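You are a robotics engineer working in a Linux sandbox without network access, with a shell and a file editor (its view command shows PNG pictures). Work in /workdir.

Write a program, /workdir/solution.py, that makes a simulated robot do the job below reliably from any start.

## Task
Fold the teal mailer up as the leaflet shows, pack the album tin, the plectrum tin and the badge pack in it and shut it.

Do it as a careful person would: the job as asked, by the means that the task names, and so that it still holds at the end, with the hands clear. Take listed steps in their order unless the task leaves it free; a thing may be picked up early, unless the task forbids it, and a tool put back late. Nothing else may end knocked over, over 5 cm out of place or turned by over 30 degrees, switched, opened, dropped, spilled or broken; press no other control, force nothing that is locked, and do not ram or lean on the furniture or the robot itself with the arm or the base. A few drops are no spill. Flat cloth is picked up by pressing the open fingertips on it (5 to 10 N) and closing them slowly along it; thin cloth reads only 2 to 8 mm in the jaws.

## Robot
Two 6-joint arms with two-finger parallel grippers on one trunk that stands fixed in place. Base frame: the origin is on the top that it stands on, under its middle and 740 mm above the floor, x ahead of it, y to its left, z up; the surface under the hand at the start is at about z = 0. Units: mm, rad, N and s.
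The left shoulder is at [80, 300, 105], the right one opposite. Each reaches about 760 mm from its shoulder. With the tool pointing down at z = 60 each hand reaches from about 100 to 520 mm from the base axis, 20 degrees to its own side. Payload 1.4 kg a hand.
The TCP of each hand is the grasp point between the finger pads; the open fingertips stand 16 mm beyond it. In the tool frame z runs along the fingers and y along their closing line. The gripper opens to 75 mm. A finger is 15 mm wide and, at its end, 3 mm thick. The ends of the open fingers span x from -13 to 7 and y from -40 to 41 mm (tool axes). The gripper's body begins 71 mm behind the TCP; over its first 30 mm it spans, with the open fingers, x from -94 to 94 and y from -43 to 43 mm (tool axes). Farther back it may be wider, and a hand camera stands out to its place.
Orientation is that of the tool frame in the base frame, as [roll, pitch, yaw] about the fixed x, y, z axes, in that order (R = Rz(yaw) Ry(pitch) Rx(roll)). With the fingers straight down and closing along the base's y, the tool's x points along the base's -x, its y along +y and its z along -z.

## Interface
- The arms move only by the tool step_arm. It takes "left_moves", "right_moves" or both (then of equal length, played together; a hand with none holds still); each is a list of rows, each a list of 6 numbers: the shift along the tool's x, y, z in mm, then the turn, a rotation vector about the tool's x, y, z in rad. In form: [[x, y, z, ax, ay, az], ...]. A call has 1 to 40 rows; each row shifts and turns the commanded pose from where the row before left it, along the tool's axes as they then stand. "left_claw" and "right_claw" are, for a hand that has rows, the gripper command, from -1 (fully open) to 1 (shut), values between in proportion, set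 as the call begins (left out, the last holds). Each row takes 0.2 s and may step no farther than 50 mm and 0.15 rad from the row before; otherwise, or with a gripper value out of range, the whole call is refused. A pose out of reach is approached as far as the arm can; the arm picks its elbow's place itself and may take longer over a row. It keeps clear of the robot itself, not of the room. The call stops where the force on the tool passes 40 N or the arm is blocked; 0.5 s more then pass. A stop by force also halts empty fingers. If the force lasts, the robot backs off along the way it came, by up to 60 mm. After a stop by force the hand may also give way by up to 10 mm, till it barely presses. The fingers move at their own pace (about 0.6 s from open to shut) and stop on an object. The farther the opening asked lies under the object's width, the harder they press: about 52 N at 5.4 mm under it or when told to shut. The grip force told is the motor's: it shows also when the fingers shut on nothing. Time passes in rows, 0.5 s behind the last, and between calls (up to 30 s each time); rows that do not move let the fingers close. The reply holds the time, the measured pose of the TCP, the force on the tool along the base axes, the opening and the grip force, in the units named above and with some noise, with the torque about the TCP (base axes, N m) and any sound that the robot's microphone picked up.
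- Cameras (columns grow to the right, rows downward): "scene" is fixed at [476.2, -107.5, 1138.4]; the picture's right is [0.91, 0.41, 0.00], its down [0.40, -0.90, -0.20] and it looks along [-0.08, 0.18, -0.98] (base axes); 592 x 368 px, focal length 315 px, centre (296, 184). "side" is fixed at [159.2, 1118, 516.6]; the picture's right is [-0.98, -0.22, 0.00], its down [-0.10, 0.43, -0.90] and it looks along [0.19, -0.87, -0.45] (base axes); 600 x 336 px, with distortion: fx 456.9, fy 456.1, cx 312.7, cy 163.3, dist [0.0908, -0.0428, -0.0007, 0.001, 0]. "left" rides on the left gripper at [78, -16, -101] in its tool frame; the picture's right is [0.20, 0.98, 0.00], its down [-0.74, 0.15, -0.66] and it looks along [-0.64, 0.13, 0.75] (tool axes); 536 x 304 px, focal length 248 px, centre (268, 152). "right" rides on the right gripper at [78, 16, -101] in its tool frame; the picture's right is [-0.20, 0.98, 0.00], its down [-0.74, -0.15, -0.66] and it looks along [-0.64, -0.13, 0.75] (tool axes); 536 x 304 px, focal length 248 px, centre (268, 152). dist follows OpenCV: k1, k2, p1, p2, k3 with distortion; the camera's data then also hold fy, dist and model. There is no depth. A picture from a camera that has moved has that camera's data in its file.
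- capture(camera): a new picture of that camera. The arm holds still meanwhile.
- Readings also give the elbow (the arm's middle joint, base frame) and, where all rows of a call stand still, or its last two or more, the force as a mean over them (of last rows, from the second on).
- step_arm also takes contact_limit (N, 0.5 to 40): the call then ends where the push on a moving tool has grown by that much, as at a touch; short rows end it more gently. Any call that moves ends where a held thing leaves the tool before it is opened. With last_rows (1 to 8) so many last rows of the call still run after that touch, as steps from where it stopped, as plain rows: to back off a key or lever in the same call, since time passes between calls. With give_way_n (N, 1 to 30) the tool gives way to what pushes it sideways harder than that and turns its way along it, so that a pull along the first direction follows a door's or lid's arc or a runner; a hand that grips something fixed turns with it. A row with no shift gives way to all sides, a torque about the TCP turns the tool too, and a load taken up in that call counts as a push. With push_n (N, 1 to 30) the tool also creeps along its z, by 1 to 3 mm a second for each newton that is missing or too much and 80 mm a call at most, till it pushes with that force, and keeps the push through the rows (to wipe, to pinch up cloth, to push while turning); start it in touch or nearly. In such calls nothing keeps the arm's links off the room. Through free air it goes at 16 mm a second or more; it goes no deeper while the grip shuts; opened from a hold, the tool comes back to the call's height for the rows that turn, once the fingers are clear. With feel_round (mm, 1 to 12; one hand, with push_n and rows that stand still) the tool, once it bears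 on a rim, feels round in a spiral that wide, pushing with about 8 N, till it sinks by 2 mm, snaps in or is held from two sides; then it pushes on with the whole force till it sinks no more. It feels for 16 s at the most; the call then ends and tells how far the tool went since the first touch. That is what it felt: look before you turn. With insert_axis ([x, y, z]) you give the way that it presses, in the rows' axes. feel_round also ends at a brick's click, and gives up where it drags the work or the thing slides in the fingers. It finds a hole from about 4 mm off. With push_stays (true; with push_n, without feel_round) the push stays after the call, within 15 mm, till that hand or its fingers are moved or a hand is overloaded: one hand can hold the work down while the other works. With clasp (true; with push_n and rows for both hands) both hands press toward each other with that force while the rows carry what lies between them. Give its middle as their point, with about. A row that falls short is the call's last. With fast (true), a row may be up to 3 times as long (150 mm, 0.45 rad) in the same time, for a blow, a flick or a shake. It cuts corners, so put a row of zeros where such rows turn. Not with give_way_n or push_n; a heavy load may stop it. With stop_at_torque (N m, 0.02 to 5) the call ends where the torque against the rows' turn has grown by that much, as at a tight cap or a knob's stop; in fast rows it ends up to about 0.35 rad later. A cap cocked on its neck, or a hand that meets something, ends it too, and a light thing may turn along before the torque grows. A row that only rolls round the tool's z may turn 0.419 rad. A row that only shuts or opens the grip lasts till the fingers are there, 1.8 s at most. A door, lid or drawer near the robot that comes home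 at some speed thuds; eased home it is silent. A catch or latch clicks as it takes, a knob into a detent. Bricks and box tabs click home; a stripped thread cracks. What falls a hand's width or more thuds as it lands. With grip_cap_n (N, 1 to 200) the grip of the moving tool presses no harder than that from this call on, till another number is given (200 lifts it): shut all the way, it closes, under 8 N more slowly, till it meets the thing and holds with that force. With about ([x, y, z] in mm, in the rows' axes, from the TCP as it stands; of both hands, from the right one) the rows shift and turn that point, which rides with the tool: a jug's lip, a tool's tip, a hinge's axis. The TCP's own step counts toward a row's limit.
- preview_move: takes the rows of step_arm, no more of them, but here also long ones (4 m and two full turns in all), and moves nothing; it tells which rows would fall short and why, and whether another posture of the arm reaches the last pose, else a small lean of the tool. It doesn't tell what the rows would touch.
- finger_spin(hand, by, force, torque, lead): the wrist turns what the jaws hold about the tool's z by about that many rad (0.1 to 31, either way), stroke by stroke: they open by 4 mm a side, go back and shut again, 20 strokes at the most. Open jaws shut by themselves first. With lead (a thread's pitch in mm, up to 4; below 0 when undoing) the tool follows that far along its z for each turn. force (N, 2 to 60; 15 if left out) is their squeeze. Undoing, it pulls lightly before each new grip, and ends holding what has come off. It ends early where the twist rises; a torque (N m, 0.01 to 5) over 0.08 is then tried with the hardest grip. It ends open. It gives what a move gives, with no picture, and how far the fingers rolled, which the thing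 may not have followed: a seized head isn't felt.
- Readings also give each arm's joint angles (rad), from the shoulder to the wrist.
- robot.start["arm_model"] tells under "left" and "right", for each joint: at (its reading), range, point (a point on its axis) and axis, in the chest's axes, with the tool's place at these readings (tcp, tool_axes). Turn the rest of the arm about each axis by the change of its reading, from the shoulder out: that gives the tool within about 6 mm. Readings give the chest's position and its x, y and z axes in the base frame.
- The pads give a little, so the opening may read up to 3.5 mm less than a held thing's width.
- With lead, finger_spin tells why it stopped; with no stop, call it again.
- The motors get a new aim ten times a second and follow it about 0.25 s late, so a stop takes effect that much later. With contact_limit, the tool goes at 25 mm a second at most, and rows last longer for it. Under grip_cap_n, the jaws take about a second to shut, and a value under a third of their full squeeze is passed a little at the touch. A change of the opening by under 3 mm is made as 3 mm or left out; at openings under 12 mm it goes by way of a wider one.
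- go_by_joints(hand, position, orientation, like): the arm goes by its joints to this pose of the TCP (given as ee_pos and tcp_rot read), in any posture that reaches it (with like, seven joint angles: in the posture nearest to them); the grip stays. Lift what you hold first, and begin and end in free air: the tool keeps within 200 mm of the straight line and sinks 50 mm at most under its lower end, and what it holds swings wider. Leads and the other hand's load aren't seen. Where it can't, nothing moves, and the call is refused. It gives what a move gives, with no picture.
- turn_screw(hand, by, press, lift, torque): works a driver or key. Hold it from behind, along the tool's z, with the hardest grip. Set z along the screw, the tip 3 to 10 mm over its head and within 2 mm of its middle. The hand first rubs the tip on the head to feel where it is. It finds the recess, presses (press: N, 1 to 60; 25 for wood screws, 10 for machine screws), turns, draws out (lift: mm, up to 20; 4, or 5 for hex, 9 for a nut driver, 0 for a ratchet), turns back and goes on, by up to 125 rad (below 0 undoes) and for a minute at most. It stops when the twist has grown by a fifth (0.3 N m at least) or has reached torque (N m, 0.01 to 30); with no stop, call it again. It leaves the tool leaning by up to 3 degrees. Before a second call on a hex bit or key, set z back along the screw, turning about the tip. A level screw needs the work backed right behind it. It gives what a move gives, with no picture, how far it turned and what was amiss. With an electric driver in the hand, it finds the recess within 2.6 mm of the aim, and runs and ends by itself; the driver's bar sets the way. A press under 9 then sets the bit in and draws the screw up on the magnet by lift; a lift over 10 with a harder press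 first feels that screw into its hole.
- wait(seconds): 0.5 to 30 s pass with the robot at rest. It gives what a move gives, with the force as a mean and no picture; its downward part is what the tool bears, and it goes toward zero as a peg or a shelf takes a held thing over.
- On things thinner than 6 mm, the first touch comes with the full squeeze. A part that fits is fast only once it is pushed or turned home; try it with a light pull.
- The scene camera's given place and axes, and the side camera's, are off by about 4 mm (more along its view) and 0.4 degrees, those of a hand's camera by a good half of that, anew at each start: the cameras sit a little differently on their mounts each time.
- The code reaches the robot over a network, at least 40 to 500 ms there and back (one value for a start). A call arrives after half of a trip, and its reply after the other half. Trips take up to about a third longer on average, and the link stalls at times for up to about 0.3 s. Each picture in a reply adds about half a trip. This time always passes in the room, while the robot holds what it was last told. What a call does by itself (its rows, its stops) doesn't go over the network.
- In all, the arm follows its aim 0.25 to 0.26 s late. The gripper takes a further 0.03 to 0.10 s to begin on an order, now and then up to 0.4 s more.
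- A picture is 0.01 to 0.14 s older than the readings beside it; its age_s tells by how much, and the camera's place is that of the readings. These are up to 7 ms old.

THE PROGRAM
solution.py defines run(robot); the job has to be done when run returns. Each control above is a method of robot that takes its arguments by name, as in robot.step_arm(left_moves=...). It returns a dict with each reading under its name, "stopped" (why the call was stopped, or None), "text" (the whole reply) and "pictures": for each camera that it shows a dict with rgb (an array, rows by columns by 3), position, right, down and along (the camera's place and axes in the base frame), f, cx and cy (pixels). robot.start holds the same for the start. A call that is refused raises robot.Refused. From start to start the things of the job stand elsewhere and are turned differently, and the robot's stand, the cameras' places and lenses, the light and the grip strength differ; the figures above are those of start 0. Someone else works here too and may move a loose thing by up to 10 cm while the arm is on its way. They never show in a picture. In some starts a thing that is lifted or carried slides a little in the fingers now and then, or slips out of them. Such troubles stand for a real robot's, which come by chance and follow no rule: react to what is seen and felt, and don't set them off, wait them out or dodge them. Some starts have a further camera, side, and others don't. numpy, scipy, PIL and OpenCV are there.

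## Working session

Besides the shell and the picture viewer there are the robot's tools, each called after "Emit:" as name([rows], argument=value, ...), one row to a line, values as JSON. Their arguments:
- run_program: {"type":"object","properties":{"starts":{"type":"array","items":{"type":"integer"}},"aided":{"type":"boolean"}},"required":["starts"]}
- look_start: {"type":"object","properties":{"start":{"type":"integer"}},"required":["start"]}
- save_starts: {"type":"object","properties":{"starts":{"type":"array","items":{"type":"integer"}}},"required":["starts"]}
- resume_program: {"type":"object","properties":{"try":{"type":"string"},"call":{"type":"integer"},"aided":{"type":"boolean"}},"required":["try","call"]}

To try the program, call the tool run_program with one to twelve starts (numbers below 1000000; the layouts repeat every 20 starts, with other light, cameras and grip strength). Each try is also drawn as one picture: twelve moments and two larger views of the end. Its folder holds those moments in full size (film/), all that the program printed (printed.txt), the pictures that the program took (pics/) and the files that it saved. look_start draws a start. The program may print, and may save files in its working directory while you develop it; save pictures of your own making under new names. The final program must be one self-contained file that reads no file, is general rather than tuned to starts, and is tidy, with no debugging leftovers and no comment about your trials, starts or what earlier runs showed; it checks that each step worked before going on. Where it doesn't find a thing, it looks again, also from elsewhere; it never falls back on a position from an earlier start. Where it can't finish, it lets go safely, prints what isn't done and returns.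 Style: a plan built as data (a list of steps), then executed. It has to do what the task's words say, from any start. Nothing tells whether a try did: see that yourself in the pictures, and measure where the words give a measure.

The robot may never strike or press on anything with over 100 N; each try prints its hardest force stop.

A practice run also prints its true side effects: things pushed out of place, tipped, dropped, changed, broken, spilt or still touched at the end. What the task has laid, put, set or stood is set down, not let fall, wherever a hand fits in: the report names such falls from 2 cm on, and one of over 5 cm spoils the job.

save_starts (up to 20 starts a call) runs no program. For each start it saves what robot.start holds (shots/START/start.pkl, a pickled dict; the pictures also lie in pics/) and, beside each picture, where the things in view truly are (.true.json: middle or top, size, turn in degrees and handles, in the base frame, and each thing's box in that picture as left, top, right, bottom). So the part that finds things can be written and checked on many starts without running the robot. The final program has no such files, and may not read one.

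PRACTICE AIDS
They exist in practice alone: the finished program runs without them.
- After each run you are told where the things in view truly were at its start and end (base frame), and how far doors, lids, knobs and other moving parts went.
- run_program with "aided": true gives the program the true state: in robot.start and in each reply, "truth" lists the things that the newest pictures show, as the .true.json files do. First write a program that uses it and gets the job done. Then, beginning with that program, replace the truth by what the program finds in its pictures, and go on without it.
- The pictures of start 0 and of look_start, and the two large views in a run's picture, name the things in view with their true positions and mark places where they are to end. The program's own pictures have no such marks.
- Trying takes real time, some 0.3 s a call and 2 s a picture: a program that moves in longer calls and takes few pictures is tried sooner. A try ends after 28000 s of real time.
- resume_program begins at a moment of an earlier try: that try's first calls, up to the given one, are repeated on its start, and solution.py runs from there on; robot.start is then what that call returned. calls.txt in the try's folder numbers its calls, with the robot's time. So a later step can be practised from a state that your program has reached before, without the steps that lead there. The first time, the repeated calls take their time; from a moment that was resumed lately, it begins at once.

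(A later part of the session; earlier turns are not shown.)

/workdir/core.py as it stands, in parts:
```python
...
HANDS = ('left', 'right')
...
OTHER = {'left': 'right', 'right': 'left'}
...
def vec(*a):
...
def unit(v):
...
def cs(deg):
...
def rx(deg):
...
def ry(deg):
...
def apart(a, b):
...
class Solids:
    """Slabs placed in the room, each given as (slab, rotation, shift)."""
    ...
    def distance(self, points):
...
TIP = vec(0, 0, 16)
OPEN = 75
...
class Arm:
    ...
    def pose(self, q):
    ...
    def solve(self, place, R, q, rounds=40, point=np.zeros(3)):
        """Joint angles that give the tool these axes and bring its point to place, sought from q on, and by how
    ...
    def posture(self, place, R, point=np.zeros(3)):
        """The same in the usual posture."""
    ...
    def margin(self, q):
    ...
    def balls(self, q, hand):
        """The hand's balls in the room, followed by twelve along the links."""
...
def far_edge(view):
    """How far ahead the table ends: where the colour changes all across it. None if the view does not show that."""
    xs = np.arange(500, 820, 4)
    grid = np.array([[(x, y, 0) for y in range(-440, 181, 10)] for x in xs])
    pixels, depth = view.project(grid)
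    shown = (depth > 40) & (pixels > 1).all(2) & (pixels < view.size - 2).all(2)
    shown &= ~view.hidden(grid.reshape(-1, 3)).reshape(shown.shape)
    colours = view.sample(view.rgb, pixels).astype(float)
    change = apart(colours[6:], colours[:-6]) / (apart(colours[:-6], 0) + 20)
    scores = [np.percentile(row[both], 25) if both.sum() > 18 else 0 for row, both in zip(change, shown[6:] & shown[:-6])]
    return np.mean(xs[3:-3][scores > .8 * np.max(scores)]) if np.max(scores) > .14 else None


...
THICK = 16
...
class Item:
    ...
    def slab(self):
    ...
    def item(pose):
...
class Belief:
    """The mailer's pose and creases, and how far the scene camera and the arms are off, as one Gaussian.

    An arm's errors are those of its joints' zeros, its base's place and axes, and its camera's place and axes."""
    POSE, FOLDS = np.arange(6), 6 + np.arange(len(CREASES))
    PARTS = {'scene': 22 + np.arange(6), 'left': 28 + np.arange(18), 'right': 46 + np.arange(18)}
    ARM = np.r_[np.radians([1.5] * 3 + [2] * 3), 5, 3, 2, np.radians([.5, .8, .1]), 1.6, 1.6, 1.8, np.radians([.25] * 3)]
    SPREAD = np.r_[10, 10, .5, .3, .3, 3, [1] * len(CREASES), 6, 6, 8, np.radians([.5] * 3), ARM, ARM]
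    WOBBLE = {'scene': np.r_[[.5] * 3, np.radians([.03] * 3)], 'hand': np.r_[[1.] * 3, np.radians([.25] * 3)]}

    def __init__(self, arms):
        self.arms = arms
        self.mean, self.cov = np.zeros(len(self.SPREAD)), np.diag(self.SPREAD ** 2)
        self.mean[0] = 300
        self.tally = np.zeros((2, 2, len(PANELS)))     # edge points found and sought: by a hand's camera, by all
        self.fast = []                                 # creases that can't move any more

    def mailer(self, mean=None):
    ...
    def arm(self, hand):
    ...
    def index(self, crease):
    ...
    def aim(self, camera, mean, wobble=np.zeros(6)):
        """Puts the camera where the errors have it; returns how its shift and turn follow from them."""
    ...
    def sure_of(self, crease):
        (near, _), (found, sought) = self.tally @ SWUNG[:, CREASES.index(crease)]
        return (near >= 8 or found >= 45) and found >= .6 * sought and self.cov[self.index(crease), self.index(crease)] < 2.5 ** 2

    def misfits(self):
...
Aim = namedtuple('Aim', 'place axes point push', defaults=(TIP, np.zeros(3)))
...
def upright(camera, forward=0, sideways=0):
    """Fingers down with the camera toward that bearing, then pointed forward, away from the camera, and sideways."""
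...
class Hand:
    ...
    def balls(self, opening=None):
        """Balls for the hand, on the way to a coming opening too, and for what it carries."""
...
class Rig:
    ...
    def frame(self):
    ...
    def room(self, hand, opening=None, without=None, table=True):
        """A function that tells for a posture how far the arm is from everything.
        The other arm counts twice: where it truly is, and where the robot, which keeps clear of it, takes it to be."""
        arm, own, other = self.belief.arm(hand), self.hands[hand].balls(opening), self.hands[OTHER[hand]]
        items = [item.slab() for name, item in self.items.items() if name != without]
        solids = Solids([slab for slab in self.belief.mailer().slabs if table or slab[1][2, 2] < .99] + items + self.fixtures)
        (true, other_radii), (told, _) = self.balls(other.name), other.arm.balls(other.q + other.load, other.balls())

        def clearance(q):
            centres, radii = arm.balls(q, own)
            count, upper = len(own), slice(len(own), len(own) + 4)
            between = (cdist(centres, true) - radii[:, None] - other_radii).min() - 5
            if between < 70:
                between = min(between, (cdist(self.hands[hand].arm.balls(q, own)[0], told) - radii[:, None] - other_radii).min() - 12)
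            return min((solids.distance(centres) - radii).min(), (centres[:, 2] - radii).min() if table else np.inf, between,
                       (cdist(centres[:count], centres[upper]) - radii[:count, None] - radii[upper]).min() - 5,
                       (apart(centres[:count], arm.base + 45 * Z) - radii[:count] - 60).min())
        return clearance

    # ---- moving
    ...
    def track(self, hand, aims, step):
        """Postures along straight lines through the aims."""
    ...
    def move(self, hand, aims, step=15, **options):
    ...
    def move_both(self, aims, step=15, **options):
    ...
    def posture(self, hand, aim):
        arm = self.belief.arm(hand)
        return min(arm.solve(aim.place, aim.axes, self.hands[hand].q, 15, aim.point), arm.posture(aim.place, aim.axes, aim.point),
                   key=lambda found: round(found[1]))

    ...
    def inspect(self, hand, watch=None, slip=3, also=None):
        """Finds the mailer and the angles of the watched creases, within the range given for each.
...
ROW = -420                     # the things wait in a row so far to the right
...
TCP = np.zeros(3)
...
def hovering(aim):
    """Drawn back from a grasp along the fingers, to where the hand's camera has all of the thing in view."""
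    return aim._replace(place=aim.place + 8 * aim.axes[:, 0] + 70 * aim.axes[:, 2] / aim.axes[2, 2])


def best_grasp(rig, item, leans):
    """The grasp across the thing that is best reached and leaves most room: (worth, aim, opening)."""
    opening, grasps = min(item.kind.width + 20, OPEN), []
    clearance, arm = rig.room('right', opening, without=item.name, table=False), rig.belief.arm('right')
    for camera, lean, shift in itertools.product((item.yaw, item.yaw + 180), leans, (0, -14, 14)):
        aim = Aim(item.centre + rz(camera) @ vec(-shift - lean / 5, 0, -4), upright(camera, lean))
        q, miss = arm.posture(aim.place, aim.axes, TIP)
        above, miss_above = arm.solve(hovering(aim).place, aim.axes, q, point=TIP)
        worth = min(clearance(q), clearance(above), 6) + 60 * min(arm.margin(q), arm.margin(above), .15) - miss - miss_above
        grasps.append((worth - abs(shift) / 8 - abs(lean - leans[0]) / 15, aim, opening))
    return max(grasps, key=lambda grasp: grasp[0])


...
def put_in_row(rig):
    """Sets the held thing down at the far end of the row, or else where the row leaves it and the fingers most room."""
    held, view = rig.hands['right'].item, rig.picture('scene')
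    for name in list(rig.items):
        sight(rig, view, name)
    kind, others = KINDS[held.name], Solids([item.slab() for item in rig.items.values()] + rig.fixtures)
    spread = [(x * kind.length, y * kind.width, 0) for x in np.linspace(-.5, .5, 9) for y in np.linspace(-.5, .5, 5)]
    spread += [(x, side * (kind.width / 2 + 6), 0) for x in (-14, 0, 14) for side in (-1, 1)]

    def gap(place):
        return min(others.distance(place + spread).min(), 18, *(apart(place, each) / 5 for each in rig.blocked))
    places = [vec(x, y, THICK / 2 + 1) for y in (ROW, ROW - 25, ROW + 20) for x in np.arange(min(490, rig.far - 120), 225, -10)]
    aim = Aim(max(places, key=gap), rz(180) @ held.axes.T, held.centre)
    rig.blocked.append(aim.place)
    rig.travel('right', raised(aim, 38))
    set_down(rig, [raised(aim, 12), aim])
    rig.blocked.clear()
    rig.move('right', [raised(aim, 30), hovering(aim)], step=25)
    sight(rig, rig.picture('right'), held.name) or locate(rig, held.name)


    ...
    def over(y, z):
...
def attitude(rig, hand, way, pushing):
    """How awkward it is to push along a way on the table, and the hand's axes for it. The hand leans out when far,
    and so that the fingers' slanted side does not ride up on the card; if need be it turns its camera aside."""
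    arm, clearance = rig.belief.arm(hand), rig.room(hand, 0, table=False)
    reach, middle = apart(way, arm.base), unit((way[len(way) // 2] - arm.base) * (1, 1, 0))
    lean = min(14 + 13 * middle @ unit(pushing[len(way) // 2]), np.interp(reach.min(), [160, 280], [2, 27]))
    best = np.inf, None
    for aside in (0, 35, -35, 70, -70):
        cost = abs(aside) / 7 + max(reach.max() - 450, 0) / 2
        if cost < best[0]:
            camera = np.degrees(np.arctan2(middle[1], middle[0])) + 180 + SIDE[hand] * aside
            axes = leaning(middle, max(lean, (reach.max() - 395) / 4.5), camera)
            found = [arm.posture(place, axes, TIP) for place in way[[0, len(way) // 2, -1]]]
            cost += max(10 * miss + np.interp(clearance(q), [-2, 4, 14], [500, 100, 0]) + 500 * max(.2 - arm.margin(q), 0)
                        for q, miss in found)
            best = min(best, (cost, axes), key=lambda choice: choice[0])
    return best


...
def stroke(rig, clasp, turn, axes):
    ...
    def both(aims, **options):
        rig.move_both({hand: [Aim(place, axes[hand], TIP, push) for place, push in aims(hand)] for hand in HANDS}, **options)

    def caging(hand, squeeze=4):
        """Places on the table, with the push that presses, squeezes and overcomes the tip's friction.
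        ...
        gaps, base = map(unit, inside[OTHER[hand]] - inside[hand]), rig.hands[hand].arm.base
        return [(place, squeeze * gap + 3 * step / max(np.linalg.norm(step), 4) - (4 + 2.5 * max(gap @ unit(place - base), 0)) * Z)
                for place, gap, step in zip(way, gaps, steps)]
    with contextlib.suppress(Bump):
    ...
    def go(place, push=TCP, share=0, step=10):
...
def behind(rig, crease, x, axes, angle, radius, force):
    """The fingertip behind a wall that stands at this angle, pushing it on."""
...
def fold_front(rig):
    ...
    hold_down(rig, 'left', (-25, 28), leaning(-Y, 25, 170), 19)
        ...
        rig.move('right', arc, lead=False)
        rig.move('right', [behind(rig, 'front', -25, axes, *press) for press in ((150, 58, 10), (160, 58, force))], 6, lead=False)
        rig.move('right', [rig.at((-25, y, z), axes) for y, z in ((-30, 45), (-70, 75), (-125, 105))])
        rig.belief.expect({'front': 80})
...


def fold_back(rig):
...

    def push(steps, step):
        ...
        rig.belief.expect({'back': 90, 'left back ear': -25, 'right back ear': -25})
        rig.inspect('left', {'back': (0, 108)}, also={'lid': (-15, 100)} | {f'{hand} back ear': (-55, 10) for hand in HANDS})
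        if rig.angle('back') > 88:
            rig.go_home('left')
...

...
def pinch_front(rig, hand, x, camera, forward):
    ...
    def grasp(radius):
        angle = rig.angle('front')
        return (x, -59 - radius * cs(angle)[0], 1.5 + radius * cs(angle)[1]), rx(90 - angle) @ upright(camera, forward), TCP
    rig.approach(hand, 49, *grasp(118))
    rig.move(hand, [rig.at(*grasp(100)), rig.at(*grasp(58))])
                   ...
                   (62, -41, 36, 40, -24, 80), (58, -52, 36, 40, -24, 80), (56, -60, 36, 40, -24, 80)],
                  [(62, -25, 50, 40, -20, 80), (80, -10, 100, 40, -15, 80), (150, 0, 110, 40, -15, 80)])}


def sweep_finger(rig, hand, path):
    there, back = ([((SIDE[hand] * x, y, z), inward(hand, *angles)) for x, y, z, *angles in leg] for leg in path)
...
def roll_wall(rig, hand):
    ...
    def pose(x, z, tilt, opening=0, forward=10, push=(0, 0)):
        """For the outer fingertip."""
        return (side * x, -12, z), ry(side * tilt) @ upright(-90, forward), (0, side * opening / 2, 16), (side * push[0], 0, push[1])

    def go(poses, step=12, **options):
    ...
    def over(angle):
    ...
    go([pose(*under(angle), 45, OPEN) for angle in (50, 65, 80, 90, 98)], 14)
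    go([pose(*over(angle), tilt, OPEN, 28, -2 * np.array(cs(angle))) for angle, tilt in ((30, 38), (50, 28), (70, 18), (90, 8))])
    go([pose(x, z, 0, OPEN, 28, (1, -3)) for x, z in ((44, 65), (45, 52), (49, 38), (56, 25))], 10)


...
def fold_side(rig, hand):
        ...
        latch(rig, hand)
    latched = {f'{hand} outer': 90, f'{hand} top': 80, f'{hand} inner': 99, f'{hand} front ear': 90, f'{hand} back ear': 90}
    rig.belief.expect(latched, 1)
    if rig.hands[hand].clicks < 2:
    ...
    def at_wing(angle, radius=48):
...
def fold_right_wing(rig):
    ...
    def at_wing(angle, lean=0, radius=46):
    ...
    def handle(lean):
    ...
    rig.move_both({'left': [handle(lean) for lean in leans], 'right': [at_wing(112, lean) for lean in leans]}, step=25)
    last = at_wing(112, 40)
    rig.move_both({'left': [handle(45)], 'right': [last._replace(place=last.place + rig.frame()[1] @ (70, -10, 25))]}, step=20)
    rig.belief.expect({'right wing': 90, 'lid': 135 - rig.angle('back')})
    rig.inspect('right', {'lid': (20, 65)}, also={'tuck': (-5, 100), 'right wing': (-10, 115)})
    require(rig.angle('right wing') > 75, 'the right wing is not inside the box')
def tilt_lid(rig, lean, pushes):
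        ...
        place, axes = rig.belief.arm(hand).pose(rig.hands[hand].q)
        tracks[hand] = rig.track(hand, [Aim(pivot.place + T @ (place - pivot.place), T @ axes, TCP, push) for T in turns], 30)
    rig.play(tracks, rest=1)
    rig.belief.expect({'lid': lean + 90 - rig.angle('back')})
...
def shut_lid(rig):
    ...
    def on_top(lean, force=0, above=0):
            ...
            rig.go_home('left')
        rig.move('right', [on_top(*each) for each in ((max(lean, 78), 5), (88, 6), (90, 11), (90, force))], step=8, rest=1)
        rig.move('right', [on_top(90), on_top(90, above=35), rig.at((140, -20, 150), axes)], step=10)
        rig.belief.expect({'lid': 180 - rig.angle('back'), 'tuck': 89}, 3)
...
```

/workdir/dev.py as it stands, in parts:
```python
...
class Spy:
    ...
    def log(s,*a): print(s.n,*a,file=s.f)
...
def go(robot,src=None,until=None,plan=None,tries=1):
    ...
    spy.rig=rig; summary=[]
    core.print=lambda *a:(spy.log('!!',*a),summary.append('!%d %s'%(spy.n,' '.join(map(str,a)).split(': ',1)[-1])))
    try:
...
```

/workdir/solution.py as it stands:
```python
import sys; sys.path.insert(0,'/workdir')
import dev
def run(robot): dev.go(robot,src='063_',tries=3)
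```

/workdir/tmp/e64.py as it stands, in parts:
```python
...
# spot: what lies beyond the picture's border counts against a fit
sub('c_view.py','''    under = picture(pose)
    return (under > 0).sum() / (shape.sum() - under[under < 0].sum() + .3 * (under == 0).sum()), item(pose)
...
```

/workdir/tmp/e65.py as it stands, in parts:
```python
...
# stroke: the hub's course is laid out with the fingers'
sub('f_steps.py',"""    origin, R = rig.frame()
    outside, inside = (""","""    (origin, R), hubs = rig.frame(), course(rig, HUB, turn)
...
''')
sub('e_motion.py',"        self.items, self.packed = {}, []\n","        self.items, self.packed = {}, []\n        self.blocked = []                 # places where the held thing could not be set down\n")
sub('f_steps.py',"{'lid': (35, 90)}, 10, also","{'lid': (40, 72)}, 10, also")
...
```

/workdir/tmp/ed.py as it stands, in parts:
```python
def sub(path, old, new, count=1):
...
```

```bash
cd /workdir/tmp; cat > e65b.py <<'E'
from ed import *
sub('f_steps.py',"+ 70 * aim.axes[:, 2] / aim.axes[2, 2])","+ 88 * aim.axes[:, 2] / aim.axes[2, 2])")
sub('c_view.py',"""    scores = [np.percentile(row[both], 25) if both.sum() > 18 else 0 for row, both in zip(change, shown[6:] & shown[:-6])]
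""","""    scores = [np.percentile(row[both], 25) if both.sum() > 18 else 0
              for row, both in zip(change, shown[6:] & shown[:-6])]
""")
sub('d_belief.py',"""    ARM = np.r_[np.radians([1.5] * 3 + [2] * 3), 5, 3, 2, np.radians([.5, .8, .1]), 1.6, 1.6, 1.8, np.radians([.25] * 3)]
""","""    ARM = np.r_[np.radians([1.5] * 3 + [2] * 3), 5, 3, 2, np.radians([.5, .8, .1]),
                1.6, 1.6, 1.8, np.radians([.25] * 3)]
""")
sub('d_belief.py',"""        return (near >= 8 or found >= 45) and found >= .6 * sought and self.cov[self.index(crease), self.index(crease)] < 2.5 ** 2
""","""        spread = np.sqrt(self.cov.diagonal()[self.index(crease)])
        return (near >= 8 or found >= 45) and found >= .6 * sought and spread < 2.5
""")
between('e_motion.py',"        arm, own, other = self.belief.arm(hand), self.hands[hand].balls(opening)","        return clearance\n","""        arm, own, other = self.belief.arm(hand), self.hands[hand].balls(opening), self.hands[OTHER[hand]]
        card = [slab for slab in self.belief.mailer().slabs if table or slab[1][2, 2] < .99]
        solids = Solids(card + [item.slab() for name, item in self.items.items() if name != without] + self.fixtures)
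        (true, other_radii), (told, _) = self.balls(other.name), other.arm.balls(other.q + other.load, other.balls())

        def clearance(q):
            centres, radii = arm.balls(q, own)
            count, upper, both = len(own), slice(len(own), len(own) + 4), radii[:, None] + other_radii
            between = (cdist(centres, true) - both).min() - 5
            if between < 70:
                between = min(between, (cdist(self.hands[hand].arm.balls(q, own)[0], told) - both).min() - 12)
            return min(between, (solids.distance(centres) - radii).min(),
                       (centres[:, 2] - radii).min() if table else np.inf,
                       (cdist(centres[:count], centres[upper]) - radii[:count, None] - radii[upper]).min() - 5,
                       (apart(centres[:count], arm.base + 45 * Z) - radii[:count] - 60).min())
""")
sub('e_motion.py',"""        return min(arm.solve(aim.place, aim.axes, self.hands[hand].q, 15, aim.point), arm.posture(aim.place, aim.axes, aim.point),
                   key=lambda found: round(found[1]))""","""        return min(arm.solve(aim.place, aim.axes, self.hands[hand].q, 15, aim.point),
                   arm.posture(aim.place, aim.axes, aim.point), key=lambda found: round(found[1]))""")
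sub('f_steps.py',"""        worth = min(clearance(q), clearance(above), 6) + 60 * min(arm.margin(q), arm.margin(above), .15) - miss - miss_above
        grasps.append((worth - abs(shift) / 8""","""        worth = min(clearance(q), clearance(above), 6) + 60 * min(arm.margin(q), arm.margin(above), .15)
        grasps.append((worth - miss - miss_above - abs(shift) / 8""")
sub('f_steps.py',"""    places = [vec(x, y, THICK / 2 + 1) for y in (ROW, ROW - 25, ROW + 20) for x in np.arange(min(490, rig.far - 120), 225, -10)]
""","""    places = [vec(x, y, THICK / 2 + 1) for y in (ROW, ROW - 25, ROW + 20)
              for x in np.arange(min(490, rig.far - 120), 225, -10)]
""")
sub('f_steps.py',"""            cost += max(10 * miss + np.interp(clearance(q), [-2, 4, 14], [500, 100, 0]) + 500 * max(.2 - arm.margin(q), 0)
                        for q, miss in found)""","""            cost += max(10 * miss + np.interp(clearance(q), [-2, 4, 14], [500, 100, 0])
                        + 500 * max(.2 - arm.margin(q), 0) for q, miss in found)""")
sub('f_steps.py',"""        rig.move_both({hand: [Aim(place, axes[hand], TIP, push) for place, push in aims(hand)] for hand in HANDS}, **options)
""","""        rig.move_both({hand: [Aim(place, axes[hand], TIP, push) for place, push in aims(hand)] for hand in HANDS},
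                      **options)
""")
sub('f_steps.py',"""        return [(place, squeeze * gap + 3 * step / max(np.linalg.norm(step), 4) - (4 + 2.5 * max(gap @ unit(place - base), 0)) * Z)
                for place, gap, step in zip(way, gaps, steps)]""","""        return [(place, squeeze * gap + 3 * step / max(np.linalg.norm(step), 4)
                 - (4 + 2.5 * max(gap @ unit(place - base), 0)) * Z) for place, gap, step in zip(way, gaps, steps)]""")
sub('f_steps.py',"""        rig.move('right', [behind(rig, 'front', -25, axes, *press) for press in ((150, 58, 10), (160, 58, force))], 6, lead=False)
""","""        press = [behind(rig, 'front', -25, axes, *each) for each in ((150, 58, 10), (160, 58, force))]
        rig.move('right', press, 6, lead=False)
""")
sub('f_steps.py',"""        rig.inspect('left', {'back': (0, 108)}, also={'lid': (-15, 100)} | {f'{hand} back ear': (-55, 10) for hand in HANDS})
""","""        ears = {f'{hand} back ear': (-55, 10) for hand in HANDS}
        rig.inspect('left', {'back': (0, 108)}, also={'lid': (-15, 100)} | ears)
""")
sub('f_steps.py',"""        return (x, -59 - radius * cs(angle)[0], 1.5 + radius * cs(angle)[1]), rx(90 - angle) @ upright(camera, forward), TCP
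""","""        place = x, -59 - radius * cs(angle)[0], 1.5 + radius * cs(angle)[1]
        return place, rx(90 - angle) @ upright(camera, forward), TCP
""")
sub('f_steps.py',"""        return (side * x, -12, z), ry(side * tilt) @ upright(-90, forward), (0, side * opening / 2, 16), (side * push[0], 0, push[1])
""","""        axes = ry(side * tilt) @ upright(-90, forward)
        return (side * x, -12, z), axes, (0, side * opening / 2, 16), (side * push[0], 0, push[1])
""")
sub('f_steps.py',"""    go([pose(*over(angle), tilt, OPEN, 28, -2 * np.array(cs(angle))) for angle, tilt in ((30, 38), (50, 28), (70, 18), (90, 8))])
""","""    go([pose(*over(angle), tilt, OPEN, 28, -2 * np.array(cs(angle)))
        for angle, tilt in ((30, 38), (50, 28), (70, 18), (90, 8))])
""")
sub('f_steps.py',"""    latched = {f'{hand} outer': 90, f'{hand} top': 80, f'{hand} inner': 99, f'{hand} front ear': 90, f'{hand} back ear': 90}
""","""    latched = {f'{hand} {crease}': angle for crease, angle in LATCHED.items()}
""")
sub('f_steps.py',"""def sweep_finger(rig, hand, path):""","""def sweep_finger(rig, hand, path):""")
sub('f_steps.py',"""(150, 0, 110, 40, -15, 80)])}
""","""(150, 0, 110, 40, -15, 80)])}
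LATCHED = {'outer': 90, 'top': 80, 'inner': 99, 'front ear': 90, 'back ear': 90}      # a finished side's creases
""")
sub('f_steps.py',"""    last = at_wing(112, 40)
    rig.move_both({'left': [handle(45)], 'right': [last._replace(place=last.place + rig.frame()[1] @ (70, -10, 25))]}, step=20)
""","""    last = at_wing(112, 40)
    away = last._replace(place=last.place + rig.frame()[1] @ (70, -10, 25))
    rig.move_both({'left': [handle(45)], 'right': [away]}, step=20)
""")
sub('f_steps.py',"""        tracks[hand] = rig.track(hand, [Aim(pivot.place + T @ (place - pivot.place), T @ axes, TCP, push) for T in turns], 30)
""","""        aims = [Aim(pivot.place + T @ (place - pivot.place), T @ axes, TCP, push) for T in turns]
        tracks[hand] = rig.track(hand, aims, 30)
""")
sub('f_steps.py',"""        rig.move('right', [on_top(*each) for each in ((max(lean, 78), 5), (88, 6), (90, 11), (90, force))], step=8, rest=1)
""","""        press = [on_top(*each) for each in ((max(lean, 78), 5), (88, 6), (90, 11), (90, force))]
        rig.move('right', press, step=8, rest=1)
""")
E
python e65b.py; cd ..; python build.py; awk 'length>120' core.py | wc -l
python - <<'E'
s=open('/workdir/dev.py').read()
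s=s.replace("core.print=lambda *a:(spy.log('!!',*a),","core.print=lambda *a:(spy.log('!!',*a,*([] if isinstance(sys.exception(),(Trouble,type(None))) else [traceback.format_exc()])),")
open('/workdir/dev.py','w').write(s)
E
(time python tmp/fake.py "" 14) 2>&1 | tail -6 | cut -c1-200; grep -c '!!' /tmp/dry/log.txt; cp solution.py tmp/stub.py; cp core.py solution.py; rm -rf tmp/src_065; cp -r src tmp/src_065
```

```text
0

400 

real	0m21.892s
user	0m21.824s
sys	0m0.048s
0
```

```bash
cd /workdir; cmp core.py solution.py && echo same; wc -l solution.py; python -c "import ast;ast.parse(open('solution.py').read());print('parses')"; grep -nE 'open\(|pickle|truth|/workdir' solution.py; ls runs | tail -3
```

```text
same
2024 solution.py
parses
064_start57
064_start58
064_start59
```

Emit:
run_program(starts=[60,61,62,63,64,65,66,67,68,69,70,71])

```text
start 60: the program ran to its end; ended at 848 s after 466 calls; force stops 0; side effects: none; picture: runs/065_start60/film.png
truly, at the start (base frame, mm): teal mailer middle [213.0, 84.0, 2.0], turned -88.0 degrees; album tin middle [390.0, -226.0, 8.0], turned -145.0 degrees; teal mailer inside top [217.0, 84.0, 3.0], turned -88.0 degrees; plectrum tin middle [542.0, -287.0, 8.0], turned -101.0 degrees; badge pack middle [487.0, -135.0, 8.0], turned 1.0 degrees; teal mailer left lid wing middle [398.0, 205.0, 2.0], turned to 0.0 degrees (shut 90.0, open 0.0); teal mailer left back ear middle [302.0, 209.0, 2.0], turned to 0.0 degrees (shut 90.0, open 0.0); teal mailer left inner wall middle [205.0, 298.0, 2.0], turned to 0.0 degrees (shut 90.0, open 0.0); teal mailer left wall top middle [206.0, 259.0, 2.0], turned to 0.0 degrees (shut 90.0, open 0.0); teal mailer lid middle [402.0, 91.0, 2.0], turned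 to -0.0 degrees (shut 90.0, open 0.0); teal mailer left outer wall middle [208.0, 219.0, 2.0], turned to -0.0 degrees (shut 90.0, open 0.0); teal mailer tuck flap middle [492.0, 94.0, 2.0], turned to -0.0 degrees (shut 90.0, open 0.0); teal mailer back wall middle [308.0, 87.0, 2.0], turned to -0.0 degrees (shut 90.0, open 0.0); teal mailer right inner wall middle [220.0, -130.0, 2.0], turned to 0.0 degrees (shut 90.0, open 0.0); teal mailer right lid wing middle [406.0, -23.0, 2.0], turned to 0.0 degrees (shut 90.0, open 0.0); teal mailer right wall top middle [219.0, -91.0, 2.0], turned to 0.0 degrees (shut 90.0, open 0.0)
truly, at the end (base frame, mm): teal mailer middle [332.0, -20.0, 2.0], turned -89.0 degrees; album tin middle [333.0, -22.0, 11.0], turned -179.0 degrees; teal mailer inside top [336.0, -20.0, 3.0], turned -89.0 degrees; plectrum tin middle [332.0, -22.0, 27.0], turned -179.0 degrees; badge pack middle [332.0, -21.0, 43.0], turned 1.0 degrees; teal mailer right wall top middle [333.0, -115.0, 75.0], turned to 80.0 degrees (shut 90.0, open 0.0); teal mailer right front ear middle [301.0, -116.0, 37.0], turned to 89.5 degrees (shut 90.0, open 0.0); teal mailer right outer wall middle [333.0, -119.0, 38.0], turned to 89.7 degrees (shut 90.0, open 0.0); teal mailer right inner wall middle [333.0, -111.0, 40.0], turned to 99.3 degrees (shut 90.0, open 0.0); teal mailer right lid wing middle [335.0, -107.0, 45.0], turned to 89.2 degrees (shut 90.0, open 0.0); teal mailer right back ear middle [365.0, -115.0, 36.0], turned to 89.5 degrees (shut 90.0, open 0.0); mailer leaflet middle [629.0, 505.0, 133.0], turned -90.0 degrees; teal mailer left wall top middle [330.0, 75.0, 75.0], turned to 81.0 degrees (shut 90.0, open 0.0); teal mailer left outer wall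 middle [330.0, 78.0, 38.0], turned to 89.7 degrees (shut 90.0, open 0.0); teal mailer left front ear middle [297.0, 74.0, 37.0], turned to 89.5 degrees (shut 90.0, open 0.0); teal mailer left inner wall middle [330.0, 71.0, 40.0], turned to 98.4 degrees (shut 90.0, open 0.0)
truly, parts that move: teal mailer left lid wing turns from 90 (shut) to 0 (open) degrees: 0 at the start, 0 to 172 on the way, 103.1 at the end; teal mailer left back ear turns from 90 (shut) to 0 (open) degrees: 0 at the start, -34.6 to 171.6 on the way, 89.5 at the end; teal mailer left inner wall turns from 90 (shut) to 0 (open) degrees: 0 at the start, 0 to 110.1 on the way, 98.4 at the end; teal mailer left wall top turns from 90 (shut) to 0 (open) degrees: 0 at the start, 0 to 98.2 on the way, 81 at the end; teal mailer lid turns from 90 (shut) to 0 (open) degrees: -0 at the start, -2 to 91.3 on the way, 91.3 at the end; teal mailer left outer wall turns from 90 (shut) to 0 (open) degrees: -0 at the start, -0.1 to 90.3 on the way, 89.7 at the end; teal mailer tuck flap turns from 90 (shut) to 0 (open) degrees: -0 at the start, -0 to 127.2 on the way, 88.4 at the end; teal mailer back wall turns from 90 (shut) to 0 (open) degrees: -0 at the start, -0 to 150.6 on the way, 91 at the end
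The mailer is folded, packed and shut.

start 61: the program ran to its end; ended at 914 s after 471 calls; force stops 0; side effects: none; picture: runs/065_start61/film.png
truly, at the start (base frame, mm): teal mailer middle [294.0, 111.0, 2.0], turned 75.0 degrees; album tin middle [399.0, -215.0, 8.0], turned 30.0 degrees; teal mailer inside top [290.0, 112.0, 3.0], turned 75.0 degrees; plectrum tin middle [449.0, -325.0, 8.0], turned 87.0 degrees; badge pack middle [525.0, -218.0, 8.0], turned 129.0 degrees; teal mailer right inner wall middle [348.0, 318.0, 2.0], turned to 0.0 degrees (shut 90.0, open 0.0); teal mailer right wall top middle [338.0, 280.0, 2.0], turned to 0.0 degrees (shut 90.0, open 0.0); teal mailer right outer wall middle [328.0, 241.0, 2.0], turned to -0.0 degrees (shut 90.0, open 0.0); teal mailer right front ear middle [416.0, 204.0, 2.0], turned to -0.0 degrees (shut 90.0, open 0.0); teal mailer right back ear middle [233.0, 252.0, 2.0], turned to 0.0 degrees (shut 90.0, open 0.0); teal mailer front wall middle [386.0, 87.0, 2.0], turned to 0.0 degrees (shut 90.0, open 0.0); teal mailer back wall middle [201.0, 135.0, 2.0], turned to -0.0 degrees (shut 90.0, open 0.0); teal mailer left inner wall middle [240.0, -96.0, 2.0], turned to 0.0 degrees (shut 90.0, open 0.0); teal mailer right lid wing middle [140.0, 269.0, 2.0], turned to 0.0 degrees (shut 90.0, open 0.0); teal mailer left front ear middle [354.0, -30.0, 2.0], turned to -0.0 degrees (shut 90.0, open 0.0); teal mailer left wall top middle [250.0, -58.0, 2.0], turned to 0.0 degrees (shut 90.0, open 0.0)
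truly, at the end (base frame, mm): teal mailer middle [334.0, -20.0, 2.0], turned -91.0 degrees; album tin middle [326.0, -23.0, 11.0], turned -1.0 degrees; teal mailer inside top [338.0, -21.0, 3.0], turned -91.0 degrees; plectrum tin middle [348.0, -22.0, 27.0], turned 0.0 degrees; badge pack middle [319.0, -22.0, 43.0], turned 179.0 degrees; teal mailer right wall top middle [331.0, -116.0, 75.0], turned to 80.0 degrees (shut 90.0, open 0.0); teal mailer right front ear middle [298.0, -115.0, 37.0], turned to 89.5 degrees (shut 90.0, open 0.0); teal mailer right outer wall middle [331.0, -119.0, 38.0], turned to 89.7 degrees (shut 90.0, open 0.0); teal mailer right lid wing middle [332.0, -108.0, 53.0], turned to 89.1 degrees (shut 90.0, open 0.0); teal mailer right inner wall middle [331.0, -112.0, 40.0], turned to 99.4 degrees (shut 90.0, open 0.0); teal mailer right back ear middle [364.0, -116.0, 37.0], turned to 89.5 degrees (shut 90.0, open 0.0); mailer leaflet middle [629.0, 505.0, 133.0], turned -90.0 degrees; teal mailer left wall top middle [336.0, 75.0, 75.0], turned to 81.1 degrees (shut 90.0, open 0.0); teal mailer left front ear middle [303.0, 75.0, 37.0], turned to 89.5 degrees (shut 90.0, open 0.0); teal mailer left outer wall middle [336.0, 78.0, 38.0], turned to 89.7 degrees (shut 90.0, open 0.0); teal mailer left inner wall middle [336.0, 71.0, 40.0], turned to 98.2 degrees (shut 90.0, open 0.0)
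truly, parts that move: teal mailer right inner wall turns from 90 (shut) to 0 (open) degrees: 0 at the start, -0.1 to 109.7 on the way, 99.4 at the end; teal mailer right wall top turns from 90 (shut) to 0 (open) degrees: 0 at the start, 0 to 95.2 on the way, 80 at the end; teal mailer right outer wall turns from 90 (shut) to 0 (open) degrees: -0 at the start, -0 to 90.3 on the way, 89.7 at the end; teal mailer right front ear turns from 90 (shut) to 0 (open) degrees: -0 at the start, -32.8 to 162 on the way, 89.5 at the end; teal mailer right back ear turns from 90 (shut) to 0 (open) degrees: 0 at the start, -47.9 to 171.8 on the way, 89.5 at the end; teal mailer front wall turns from 90 (shut) to 0 (open) degrees: 0 at the start, 0 to 149 on the way, 88.9 at the end; teal mailer back wall turns from 90 (shut) to 0 (open) degrees: -0 at the start, -0 to 154.2 on the way, 89.1 at the end; teal mailer left inner wall turns from 90 (shut) to 0 (open) degrees: 0 at the start, -0.1 to 108.5 on the way, 98.2 at the end
The mailer is folded, packed and shut.

start 62: the program ran to its end; ended at 993 s after 511 calls; force stops 1, the hardest at 40 N; side effects: none; picture: runs/065_start62/film.png
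truly, at the start (base frame, mm): teal mailer middle [416.0, 39.0, 2.0], turned -93.0 degrees; album tin middle [189.0, -181.0, 8.0], turned 125.0 degrees; teal mailer inside top [420.0, 39.0, 3.0], turned -93.0 degrees; plectrum tin middle [548.0, -227.0, 8.0], turned -93.0 degrees; badge pack middle [302.0, -261.0, 8.0], turned 136.0 degrees; teal mailer left inner wall middle [426.0, 253.0, 2.0], turned to 0.0 degrees (shut 90.0, open 0.0); teal mailer left wall top middle [424.0, 214.0, 2.0], turned to 0.0 degrees (shut 90.0, open 0.0); teal mailer left outer wall middle [423.0, 174.0, 2.0], turned to -0.0 degrees (shut 90.0, open 0.0); teal mailer right inner wall middle [406.0, -175.0, 2.0], turned to 0.0 degrees (shut 90.0, open 0.0); teal mailer left front ear middle [328.0, 165.0, 2.0], turned to -0.0 degrees (shut 90.0, open 0.0); teal mailer right wall top middle [408.0, -135.0, 2.0], turned to 0.0 degrees (shut 90.0, open 0.0); teal mailer left back ear middle [516.0, 156.0, 2.0], turned to 0.0 degrees (shut 90.0, open 0.0); teal mailer right outer wall middle [410.0, -96.0, 2.0], turned to -0.0 degrees (shut 90.0, open 0.0); teal mailer right front ear middle [316.0, -78.0, 2.0], turned to -0.0 degrees (shut 90.0, open 0.0); teal mailer right back ear middle [504.0, -87.0, 2.0], turned to 0.0 degrees (shut 90.0, open 0.0); teal mailer left lid wing middle [611.0, 144.0, 2.0], turned to 0.0 degrees (shut 90.0, open 0.0)
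truly, at the end (base frame, mm): teal mailer middle [318.0, -28.0, 2.0], turned -91.0 degrees; album tin middle [319.0, -28.0, 11.0], turned -3.0 degrees; plectrum tin middle [334.0, -26.0, 27.0], turned 179.0 degrees; badge pack middle [297.0, -30.0, 45.0], turned 180.0 degrees; teal mailer right wall top middle [317.0, -123.0, 75.0], turned to 80.2 degrees (shut 90.0, open 0.0); teal mailer right outer wall middle [317.0, -127.0, 38.0], turned to 89.7 degrees (shut 90.0, open 0.0); teal mailer right inner wall middle [317.0, -120.0, 40.0], turned to 99.2 degrees (shut 90.0, open 0.0); teal mailer right lid wing middle [319.0, -116.0, 45.0], turned to 89.2 degrees (shut 90.0, open 0.0); teal mailer right back ear middle [349.0, -124.0, 36.0], turned to 89.5 degrees (shut 90.0, open 0.0); mailer leaflet middle [629.0, 505.0, 133.0], turned -90.0 degrees; teal mailer left wall top middle [319.0, 67.0, 75.0], turned to 81.0 degrees (shut 90.0, open 0.0); teal mailer left outer wall middle [319.0, 70.0, 38.0], turned to 89.7 degrees (shut 90.0, open 0.0); teal mailer left front ear middle [286.0, 67.0, 37.0], turned to 89.5 degrees (shut 90.0, open 0.0); teal mailer left inner wall middle [319.0, 63.0, 40.0], turned to 98.3 degrees (shut 90.0, open 0.0); teal mailer left back ear middle [351.0, 67.0, 36.0], turned to 89.5 degrees (shut 90.0, open 0.0); teal mailer left lid wing middle [320.0, 53.0, 46.0], turned to 103.1 degrees (shut 90.0, open 0.0)
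truly, parts that move: teal mailer left inner wall turns from 90 (shut) to 0 (open) degrees: 0 at the start, 0 to 107.5 on the way, 98.3 at the end; teal mailer left wall top turns from 90 (shut) to 0 (open) degrees: 0 at the start, 0 to 98.2 on the way, 81 at the end; teal mailer left outer wall turns from 90 (shut) to 0 (open) degrees: -0 at the start, -0.8 to 90.3 on the way, 89.7 at the end; teal mailer right inner wall turns from 90 (shut) to 0 (open) degrees: 0 at the start, -0.1 to 111.3 on the way, 99.2 at the end; teal mailer left front ear turns from 90 (shut) to 0 (open) degrees: -0 at the start, -36.7 to 170.5 on the way, 89.5 at the end; teal mailer right wall top turns from 90 (shut) to 0 (open) degrees: 0 at the start, 0 to 95.4 on the way, 80.2 at the end; teal mailer left back ear turns from 90 (shut) to 0 (open) degrees: 0 at the start, -32.6 to 154.8 on the way, 89.5 at the end; teal mailer right outer wall turns from 90 (shut) to 0 (open) degrees: -0 at the start, -0 to 90.3 on the way, 89.7 at the end
The mailer is folded, packed and shut.

start 63: the program ran to its end; ended at 974 s after 430 calls; force stops 0; side effects: none; picture: runs/065_start63/film.png
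truly, at the start (base frame, mm): teal mailer middle [217.0, 71.0, 2.0], turned -27.0 degrees; album tin middle [269.0, -165.0, 8.0], turned 141.0 degrees; teal mailer inside top [219.0, 75.0, 3.0], turned -27.0 degrees; plectrum tin middle [581.0, -293.0, 8.0], turned 93.0 degrees; badge pack middle [459.0, -163.0, 8.0], turned -82.0 degrees; teal mailer tuck flap middle [346.0, 319.0, 2.0], turned to -0.0 degrees (shut 90.0, open 0.0); teal mailer right lid wing middle [406.0, 186.0, 2.0], turned to 0.0 degrees (shut 90.0, open 0.0); teal mailer lid middle [304.0, 239.0, 2.0], turned to -0.0 degrees (shut 90.0, open 0.0); teal mailer back wall middle [261.0, 156.0, 2.0], turned to -0.0 degrees (shut 90.0, open 0.0); teal mailer left lid wing middle [203.0, 292.0, 2.0], turned to 0.0 degrees (shut 90.0, open 0.0); teal mailer right back ear middle [368.0, 99.0, 2.0], turned to 0.0 degrees (shut 90.0, open 0.0); mailer leaflet middle [629.0, 455.0, 133.0], turned -90.0 degrees; teal mailer right front ear middle [281.0, -68.0, 2.0], turned to -0.0 degrees (shut 90.0, open 0.0); teal mailer left back ear middle [153.0, 211.0, 2.0], turned to 0.0 degrees (shut 90.0, open 0.0); teal mailer right inner wall middle [407.0, -27.0, 2.0], turned to 0.0 degrees (shut 90.0, open 0.0); teal mailer right wall top middle [372.0, -9.0, 2.0], turned to 0.0 degrees (shut 90.0, open 0.0)
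truly, at the end (base frame, mm): teal mailer middle [319.0, -25.0, 2.0], turned -86.0 degrees; album tin middle [316.0, -27.0, 11.0], turned -176.0 degrees; teal mailer inside top [323.0, -24.0, 3.0], turned -86.0 degrees; plectrum tin middle [315.0, -28.0, 27.0], turned -175.0 degrees; badge pack middle [314.0, -30.0, 43.0], turned 2.0 degrees; teal mailer right wall top middle [326.0, -119.0, 75.0], turned to 80.8 degrees (shut 90.0, open 0.0); teal mailer right front ear middle [293.0, -122.0, 37.0], turned to 89.6 degrees (shut 90.0, open 0.0); teal mailer right outer wall middle [326.0, -123.0, 38.0], turned to 89.7 degrees (shut 90.0, open 0.0); teal mailer right inner wall middle [325.0, -116.0, 40.0], turned to 98.6 degrees (shut 90.0, open 0.0); teal mailer right lid wing middle [327.0, -112.0, 45.0], turned to 89.2 degrees (shut 90.0, open 0.0); teal mailer right back ear middle [357.0, -117.0, 36.0], turned to 89.5 degrees (shut 90.0, open 0.0); mailer leaflet middle [629.0, 455.0, 133.0], turned -90.0 degrees; bench video light middle [296.0, 760.0, 257.0], turned 54.0 degrees; teal mailer left wall top middle [312.0, 70.0, 75.0], turned to 80.3 degrees (shut 90.0, open 0.0); teal mailer left outer wall middle [311.0, 74.0, 38.0], turned to 89.7 degrees (shut 90.0, open 0.0); teal mailer left front ear middle [279.0, 68.0, 37.0], turned to 89.5 degrees (shut 90.0, open 0.0)
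truly, parts that move: teal mailer tuck flap turns from 90 (shut) to 0 (open) degrees: -0 at the start, -0 to 126.3 on the way, 88.4 at the end; teal mailer right lid wing turns from 90 (shut) to 0 (open) degrees: 0 at the start, 0 to 108.7 on the way, 89.2 at the end; teal mailer lid turns from 90 (shut) to 0 (open) degrees: -0 at the start, -2.4 to 91.3 on the way, 91.3 at the end; teal mailer back wall turns from 90 (shut) to 0 (open) degrees: -0 at the start, -0 to 150.8 on the way, 91 at the end; teal mailer left lid wing turns from 90 (shut) to 0 (open) degrees: 0 at the start, -5.4 to 172 on the way, 103.2 at the end; teal mailer right back ear turns from 90 (shut) to 0 (open) degrees: 0 at the start, -35.2 to 172 on the way, 89.5 at the end; teal mailer right front ear turns from 90 (shut) to 0 (open) degrees: -0 at the start, -52.1 to 172 on the way, 89.6 at the end; teal mailer left back ear turns from 90 (shut) to 0 (open) degrees: 0 at the start, -35.2 to 151.5 on the way, 89.5 at the end
The mailer is folded, packed and shut.

start 64: the program ran to its end; ended at 871 s after 495 calls; force stops 0; side effects: none; picture: runs/065_start64/film.png
truly, at the start (base frame, mm): teal mailer middle [173.0, 106.0, 2.0], turned -122.0 degrees; album tin middle [178.0, -232.0, 8.0], turned -84.0 degrees; teal mailer inside top [177.0, 104.0, 3.0], turned -122.0 degrees; plectrum tin middle [440.0, -322.0, 8.0], turned 26.0 degrees; badge pack middle [312.0, -217.0, 8.0], turned 167.0 degrees; teal mailer left inner wall middle [286.0, 288.0, 2.0], turned to 0.0 degrees (shut 90.0, open 0.0); teal mailer left wall top middle [265.0, 255.0, 2.0], turned to 0.0 degrees (shut 90.0, open 0.0); teal mailer left back ear middle [317.0, 160.0, 2.0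], turned to 0.0 degrees (shut 90.0, open 0.0); teal mailer left outer wall middle [244.0, 221.0, 2.0], turned to -0.0 degrees (shut 90.0, open 0.0); teal mailer left lid wing middle [394.0, 104.0, 2.0], turned to 0.0 degrees (shut 90.0, open 0.0); teal mailer right lid wing middle [274.0, -91.0, 2.0], turned to 0.0 degrees (shut 90.0, open 0.0); teal mailer left front ear middle [157.0, 259.0, 2.0], turned to -0.0 degrees (shut 90.0, open 0.0); teal mailer tuck flap middle [411.0, -41.0, 2.0], turned to -0.0 degrees (shut 90.0, open 0.0); teal mailer back wall middle [255.0, 56.0, 2.0], turned to -0.0 degrees (shut 90.0, open 0.0); mailer leaflet middle [629.0, 505.0, 133.0], turned -90.0 degrees; teal mailer lid middle [334.0, 6.0, 2.0], turned to -0.0 degrees (shut 90.0, open 0.0)
truly, at the end (base frame, mm): teal mailer middle [327.0, -24.0, 2.0], turned -90.0 degrees; album tin middle [325.0, -27.0, 11.0], turned 179.0 degrees; teal mailer inside top [331.0, -24.0, 3.0], turned -90.0 degrees; plectrum tin middle [324.0, -19.0, 27.0], turned -1.0 degrees; badge pack middle [315.0, -22.0, 43.0], turned 178.0 degrees; teal mailer right wall top middle [326.0, -120.0, 75.0], turned to 81.1 degrees (shut 90.0, open 0.0); teal mailer right front ear middle [293.0, -119.0, 37.0], turned to 89.5 degrees (shut 90.0, open 0.0); teal mailer right outer wall middle [326.0, -123.0, 38.0], turned to 89.7 degrees (shut 90.0, open 0.0); teal mailer right inner wall middle [326.0, -116.0, 40.0], turned to 98.3 degrees (shut 90.0, open 0.0); teal mailer right lid wing middle [328.0, -112.0, 45.0], turned to 89.2 degrees (shut 90.0, open 0.0); teal mailer right back ear middle [358.0, -120.0, 36.0], turned to 89.5 degrees (shut 90.0, open 0.0); mailer leaflet middle [629.0, 505.0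, 133.0], turned -90.0 degrees; teal mailer left wall top middle [328.0, 71.0, 75.0], turned to 80.5 degrees (shut 90.0, open 0.0); teal mailer left front ear middle [295.0, 71.0, 37.0], turned to 89.5 degrees (shut 90.0, open 0.0); teal mailer left outer wall middle [328.0, 74.0, 38.0], turned to 89.7 degrees (shut 90.0, open 0.0); teal mailer left inner wall middle [328.0, 67.0, 40.0], turned to 98.9 degrees (shut 90.0, open 0.0)
truly, parts that move: teal mailer left inner wall turns from 90 (shut) to 0 (open) degrees: 0 at the start, -0.1 to 106.1 on the way, 98.9 at the end; teal mailer left wall top turns from 90 (shut) to 0 (open) degrees: 0 at the start, 0 to 98.3 on the way, 80.5 at the end; teal mailer left back ear turns from 90 (shut) to 0 (open) degrees: 0 at the start, -36.7 to 171.6 on the way, 89.5 at the end; teal mailer left outer wall turns from 90 (shut) to 0 (open) degrees: -0 at the start, -0.1 to 89.8 on the way, 89.7 at the end; teal mailer left lid wing turns from 90 (shut) to 0 (open) degrees: 0 at the start, 0 to 172 on the way, 103.2 at the end; teal mailer right lid wing turns from 90 (shut) to 0 (open) degrees: 0 at the start, 0 to 107.3 on the way, 89.2 at the end; teal mailer left front ear turns from 90 (shut) to 0 (open) degrees: -0 at the start, -36 to 164.6 on the way, 89.5 at the end; teal mailer tuck flap turns from 90 (shut) to 0 (open) degrees: -0 at the start, -0 to 130.1 on the way, 88.4 at the end
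The mailer is folded, packed and shut.

start 65: the program ran to its end; ended at 792 s after 465 calls; force stops 0; side effects: none; picture: runs/065_start65/film.png
truly, at the start (base frame, mm): teal mailer middle [342.0, 38.0, 2.0], turned -79.0 degrees; album tin middle [323.0, -285.0, 8.0], turned -149.0 degrees; teal mailer inside top [346.0, 39.0, 3.0], turned -79.0 degrees; plectrum tin middle [446.0, -351.0, 8.0], turned 43.0 degrees; badge pack middle [560.0, -186.0, 8.0], turned -127.0 degrees; teal mailer left inner wall middle [300.0, 248.0, 2.0], turned to 0.0 degrees (shut 90.0, open 0.0); teal mailer left back ear middle [410.0, 176.0, 2.0], turned to 0.0 degrees (shut 90.0, open 0.0); teal mailer left wall top middle [308.0, 210.0, 2.0], turned to 0.0 degrees (shut 90.0, open 0.0); teal mailer right inner wall middle [385.0, -172.0, 2.0], turned to 0.0 degrees (shut 90.0, open 0.0); teal mailer left outer wall middle [315.0, 171.0, 2.0], turned to -0.0 degrees (shut 90.0, open 0.0); teal mailer left lid wing middle [505.0, 188.0, 2.0], turned to 0.0 degrees (shut 90.0, open 0.0); teal mailer right wall top middle [377.0, -133.0, 2.0], turned to 0.0 degrees (shut 90.0, open 0.0); teal mailer right outer wall middle [369.0, -94.0, 2.0], turned to -0.0 degrees (shut 90.0, open 0.0); teal mailer left front ear middle [226.0, 139.0, 2.0], turned to -0.0 degrees (shut 90.0, open 0.0); teal mailer right front ear middle [274.0, -99.0, 2.0], turned to -0.0 degrees (shut 90.0, open 0.0); teal mailer back wall middle [436.0, 57.0, 2.0], turned to -0.0 degrees (shut 90.0, open 0.0)
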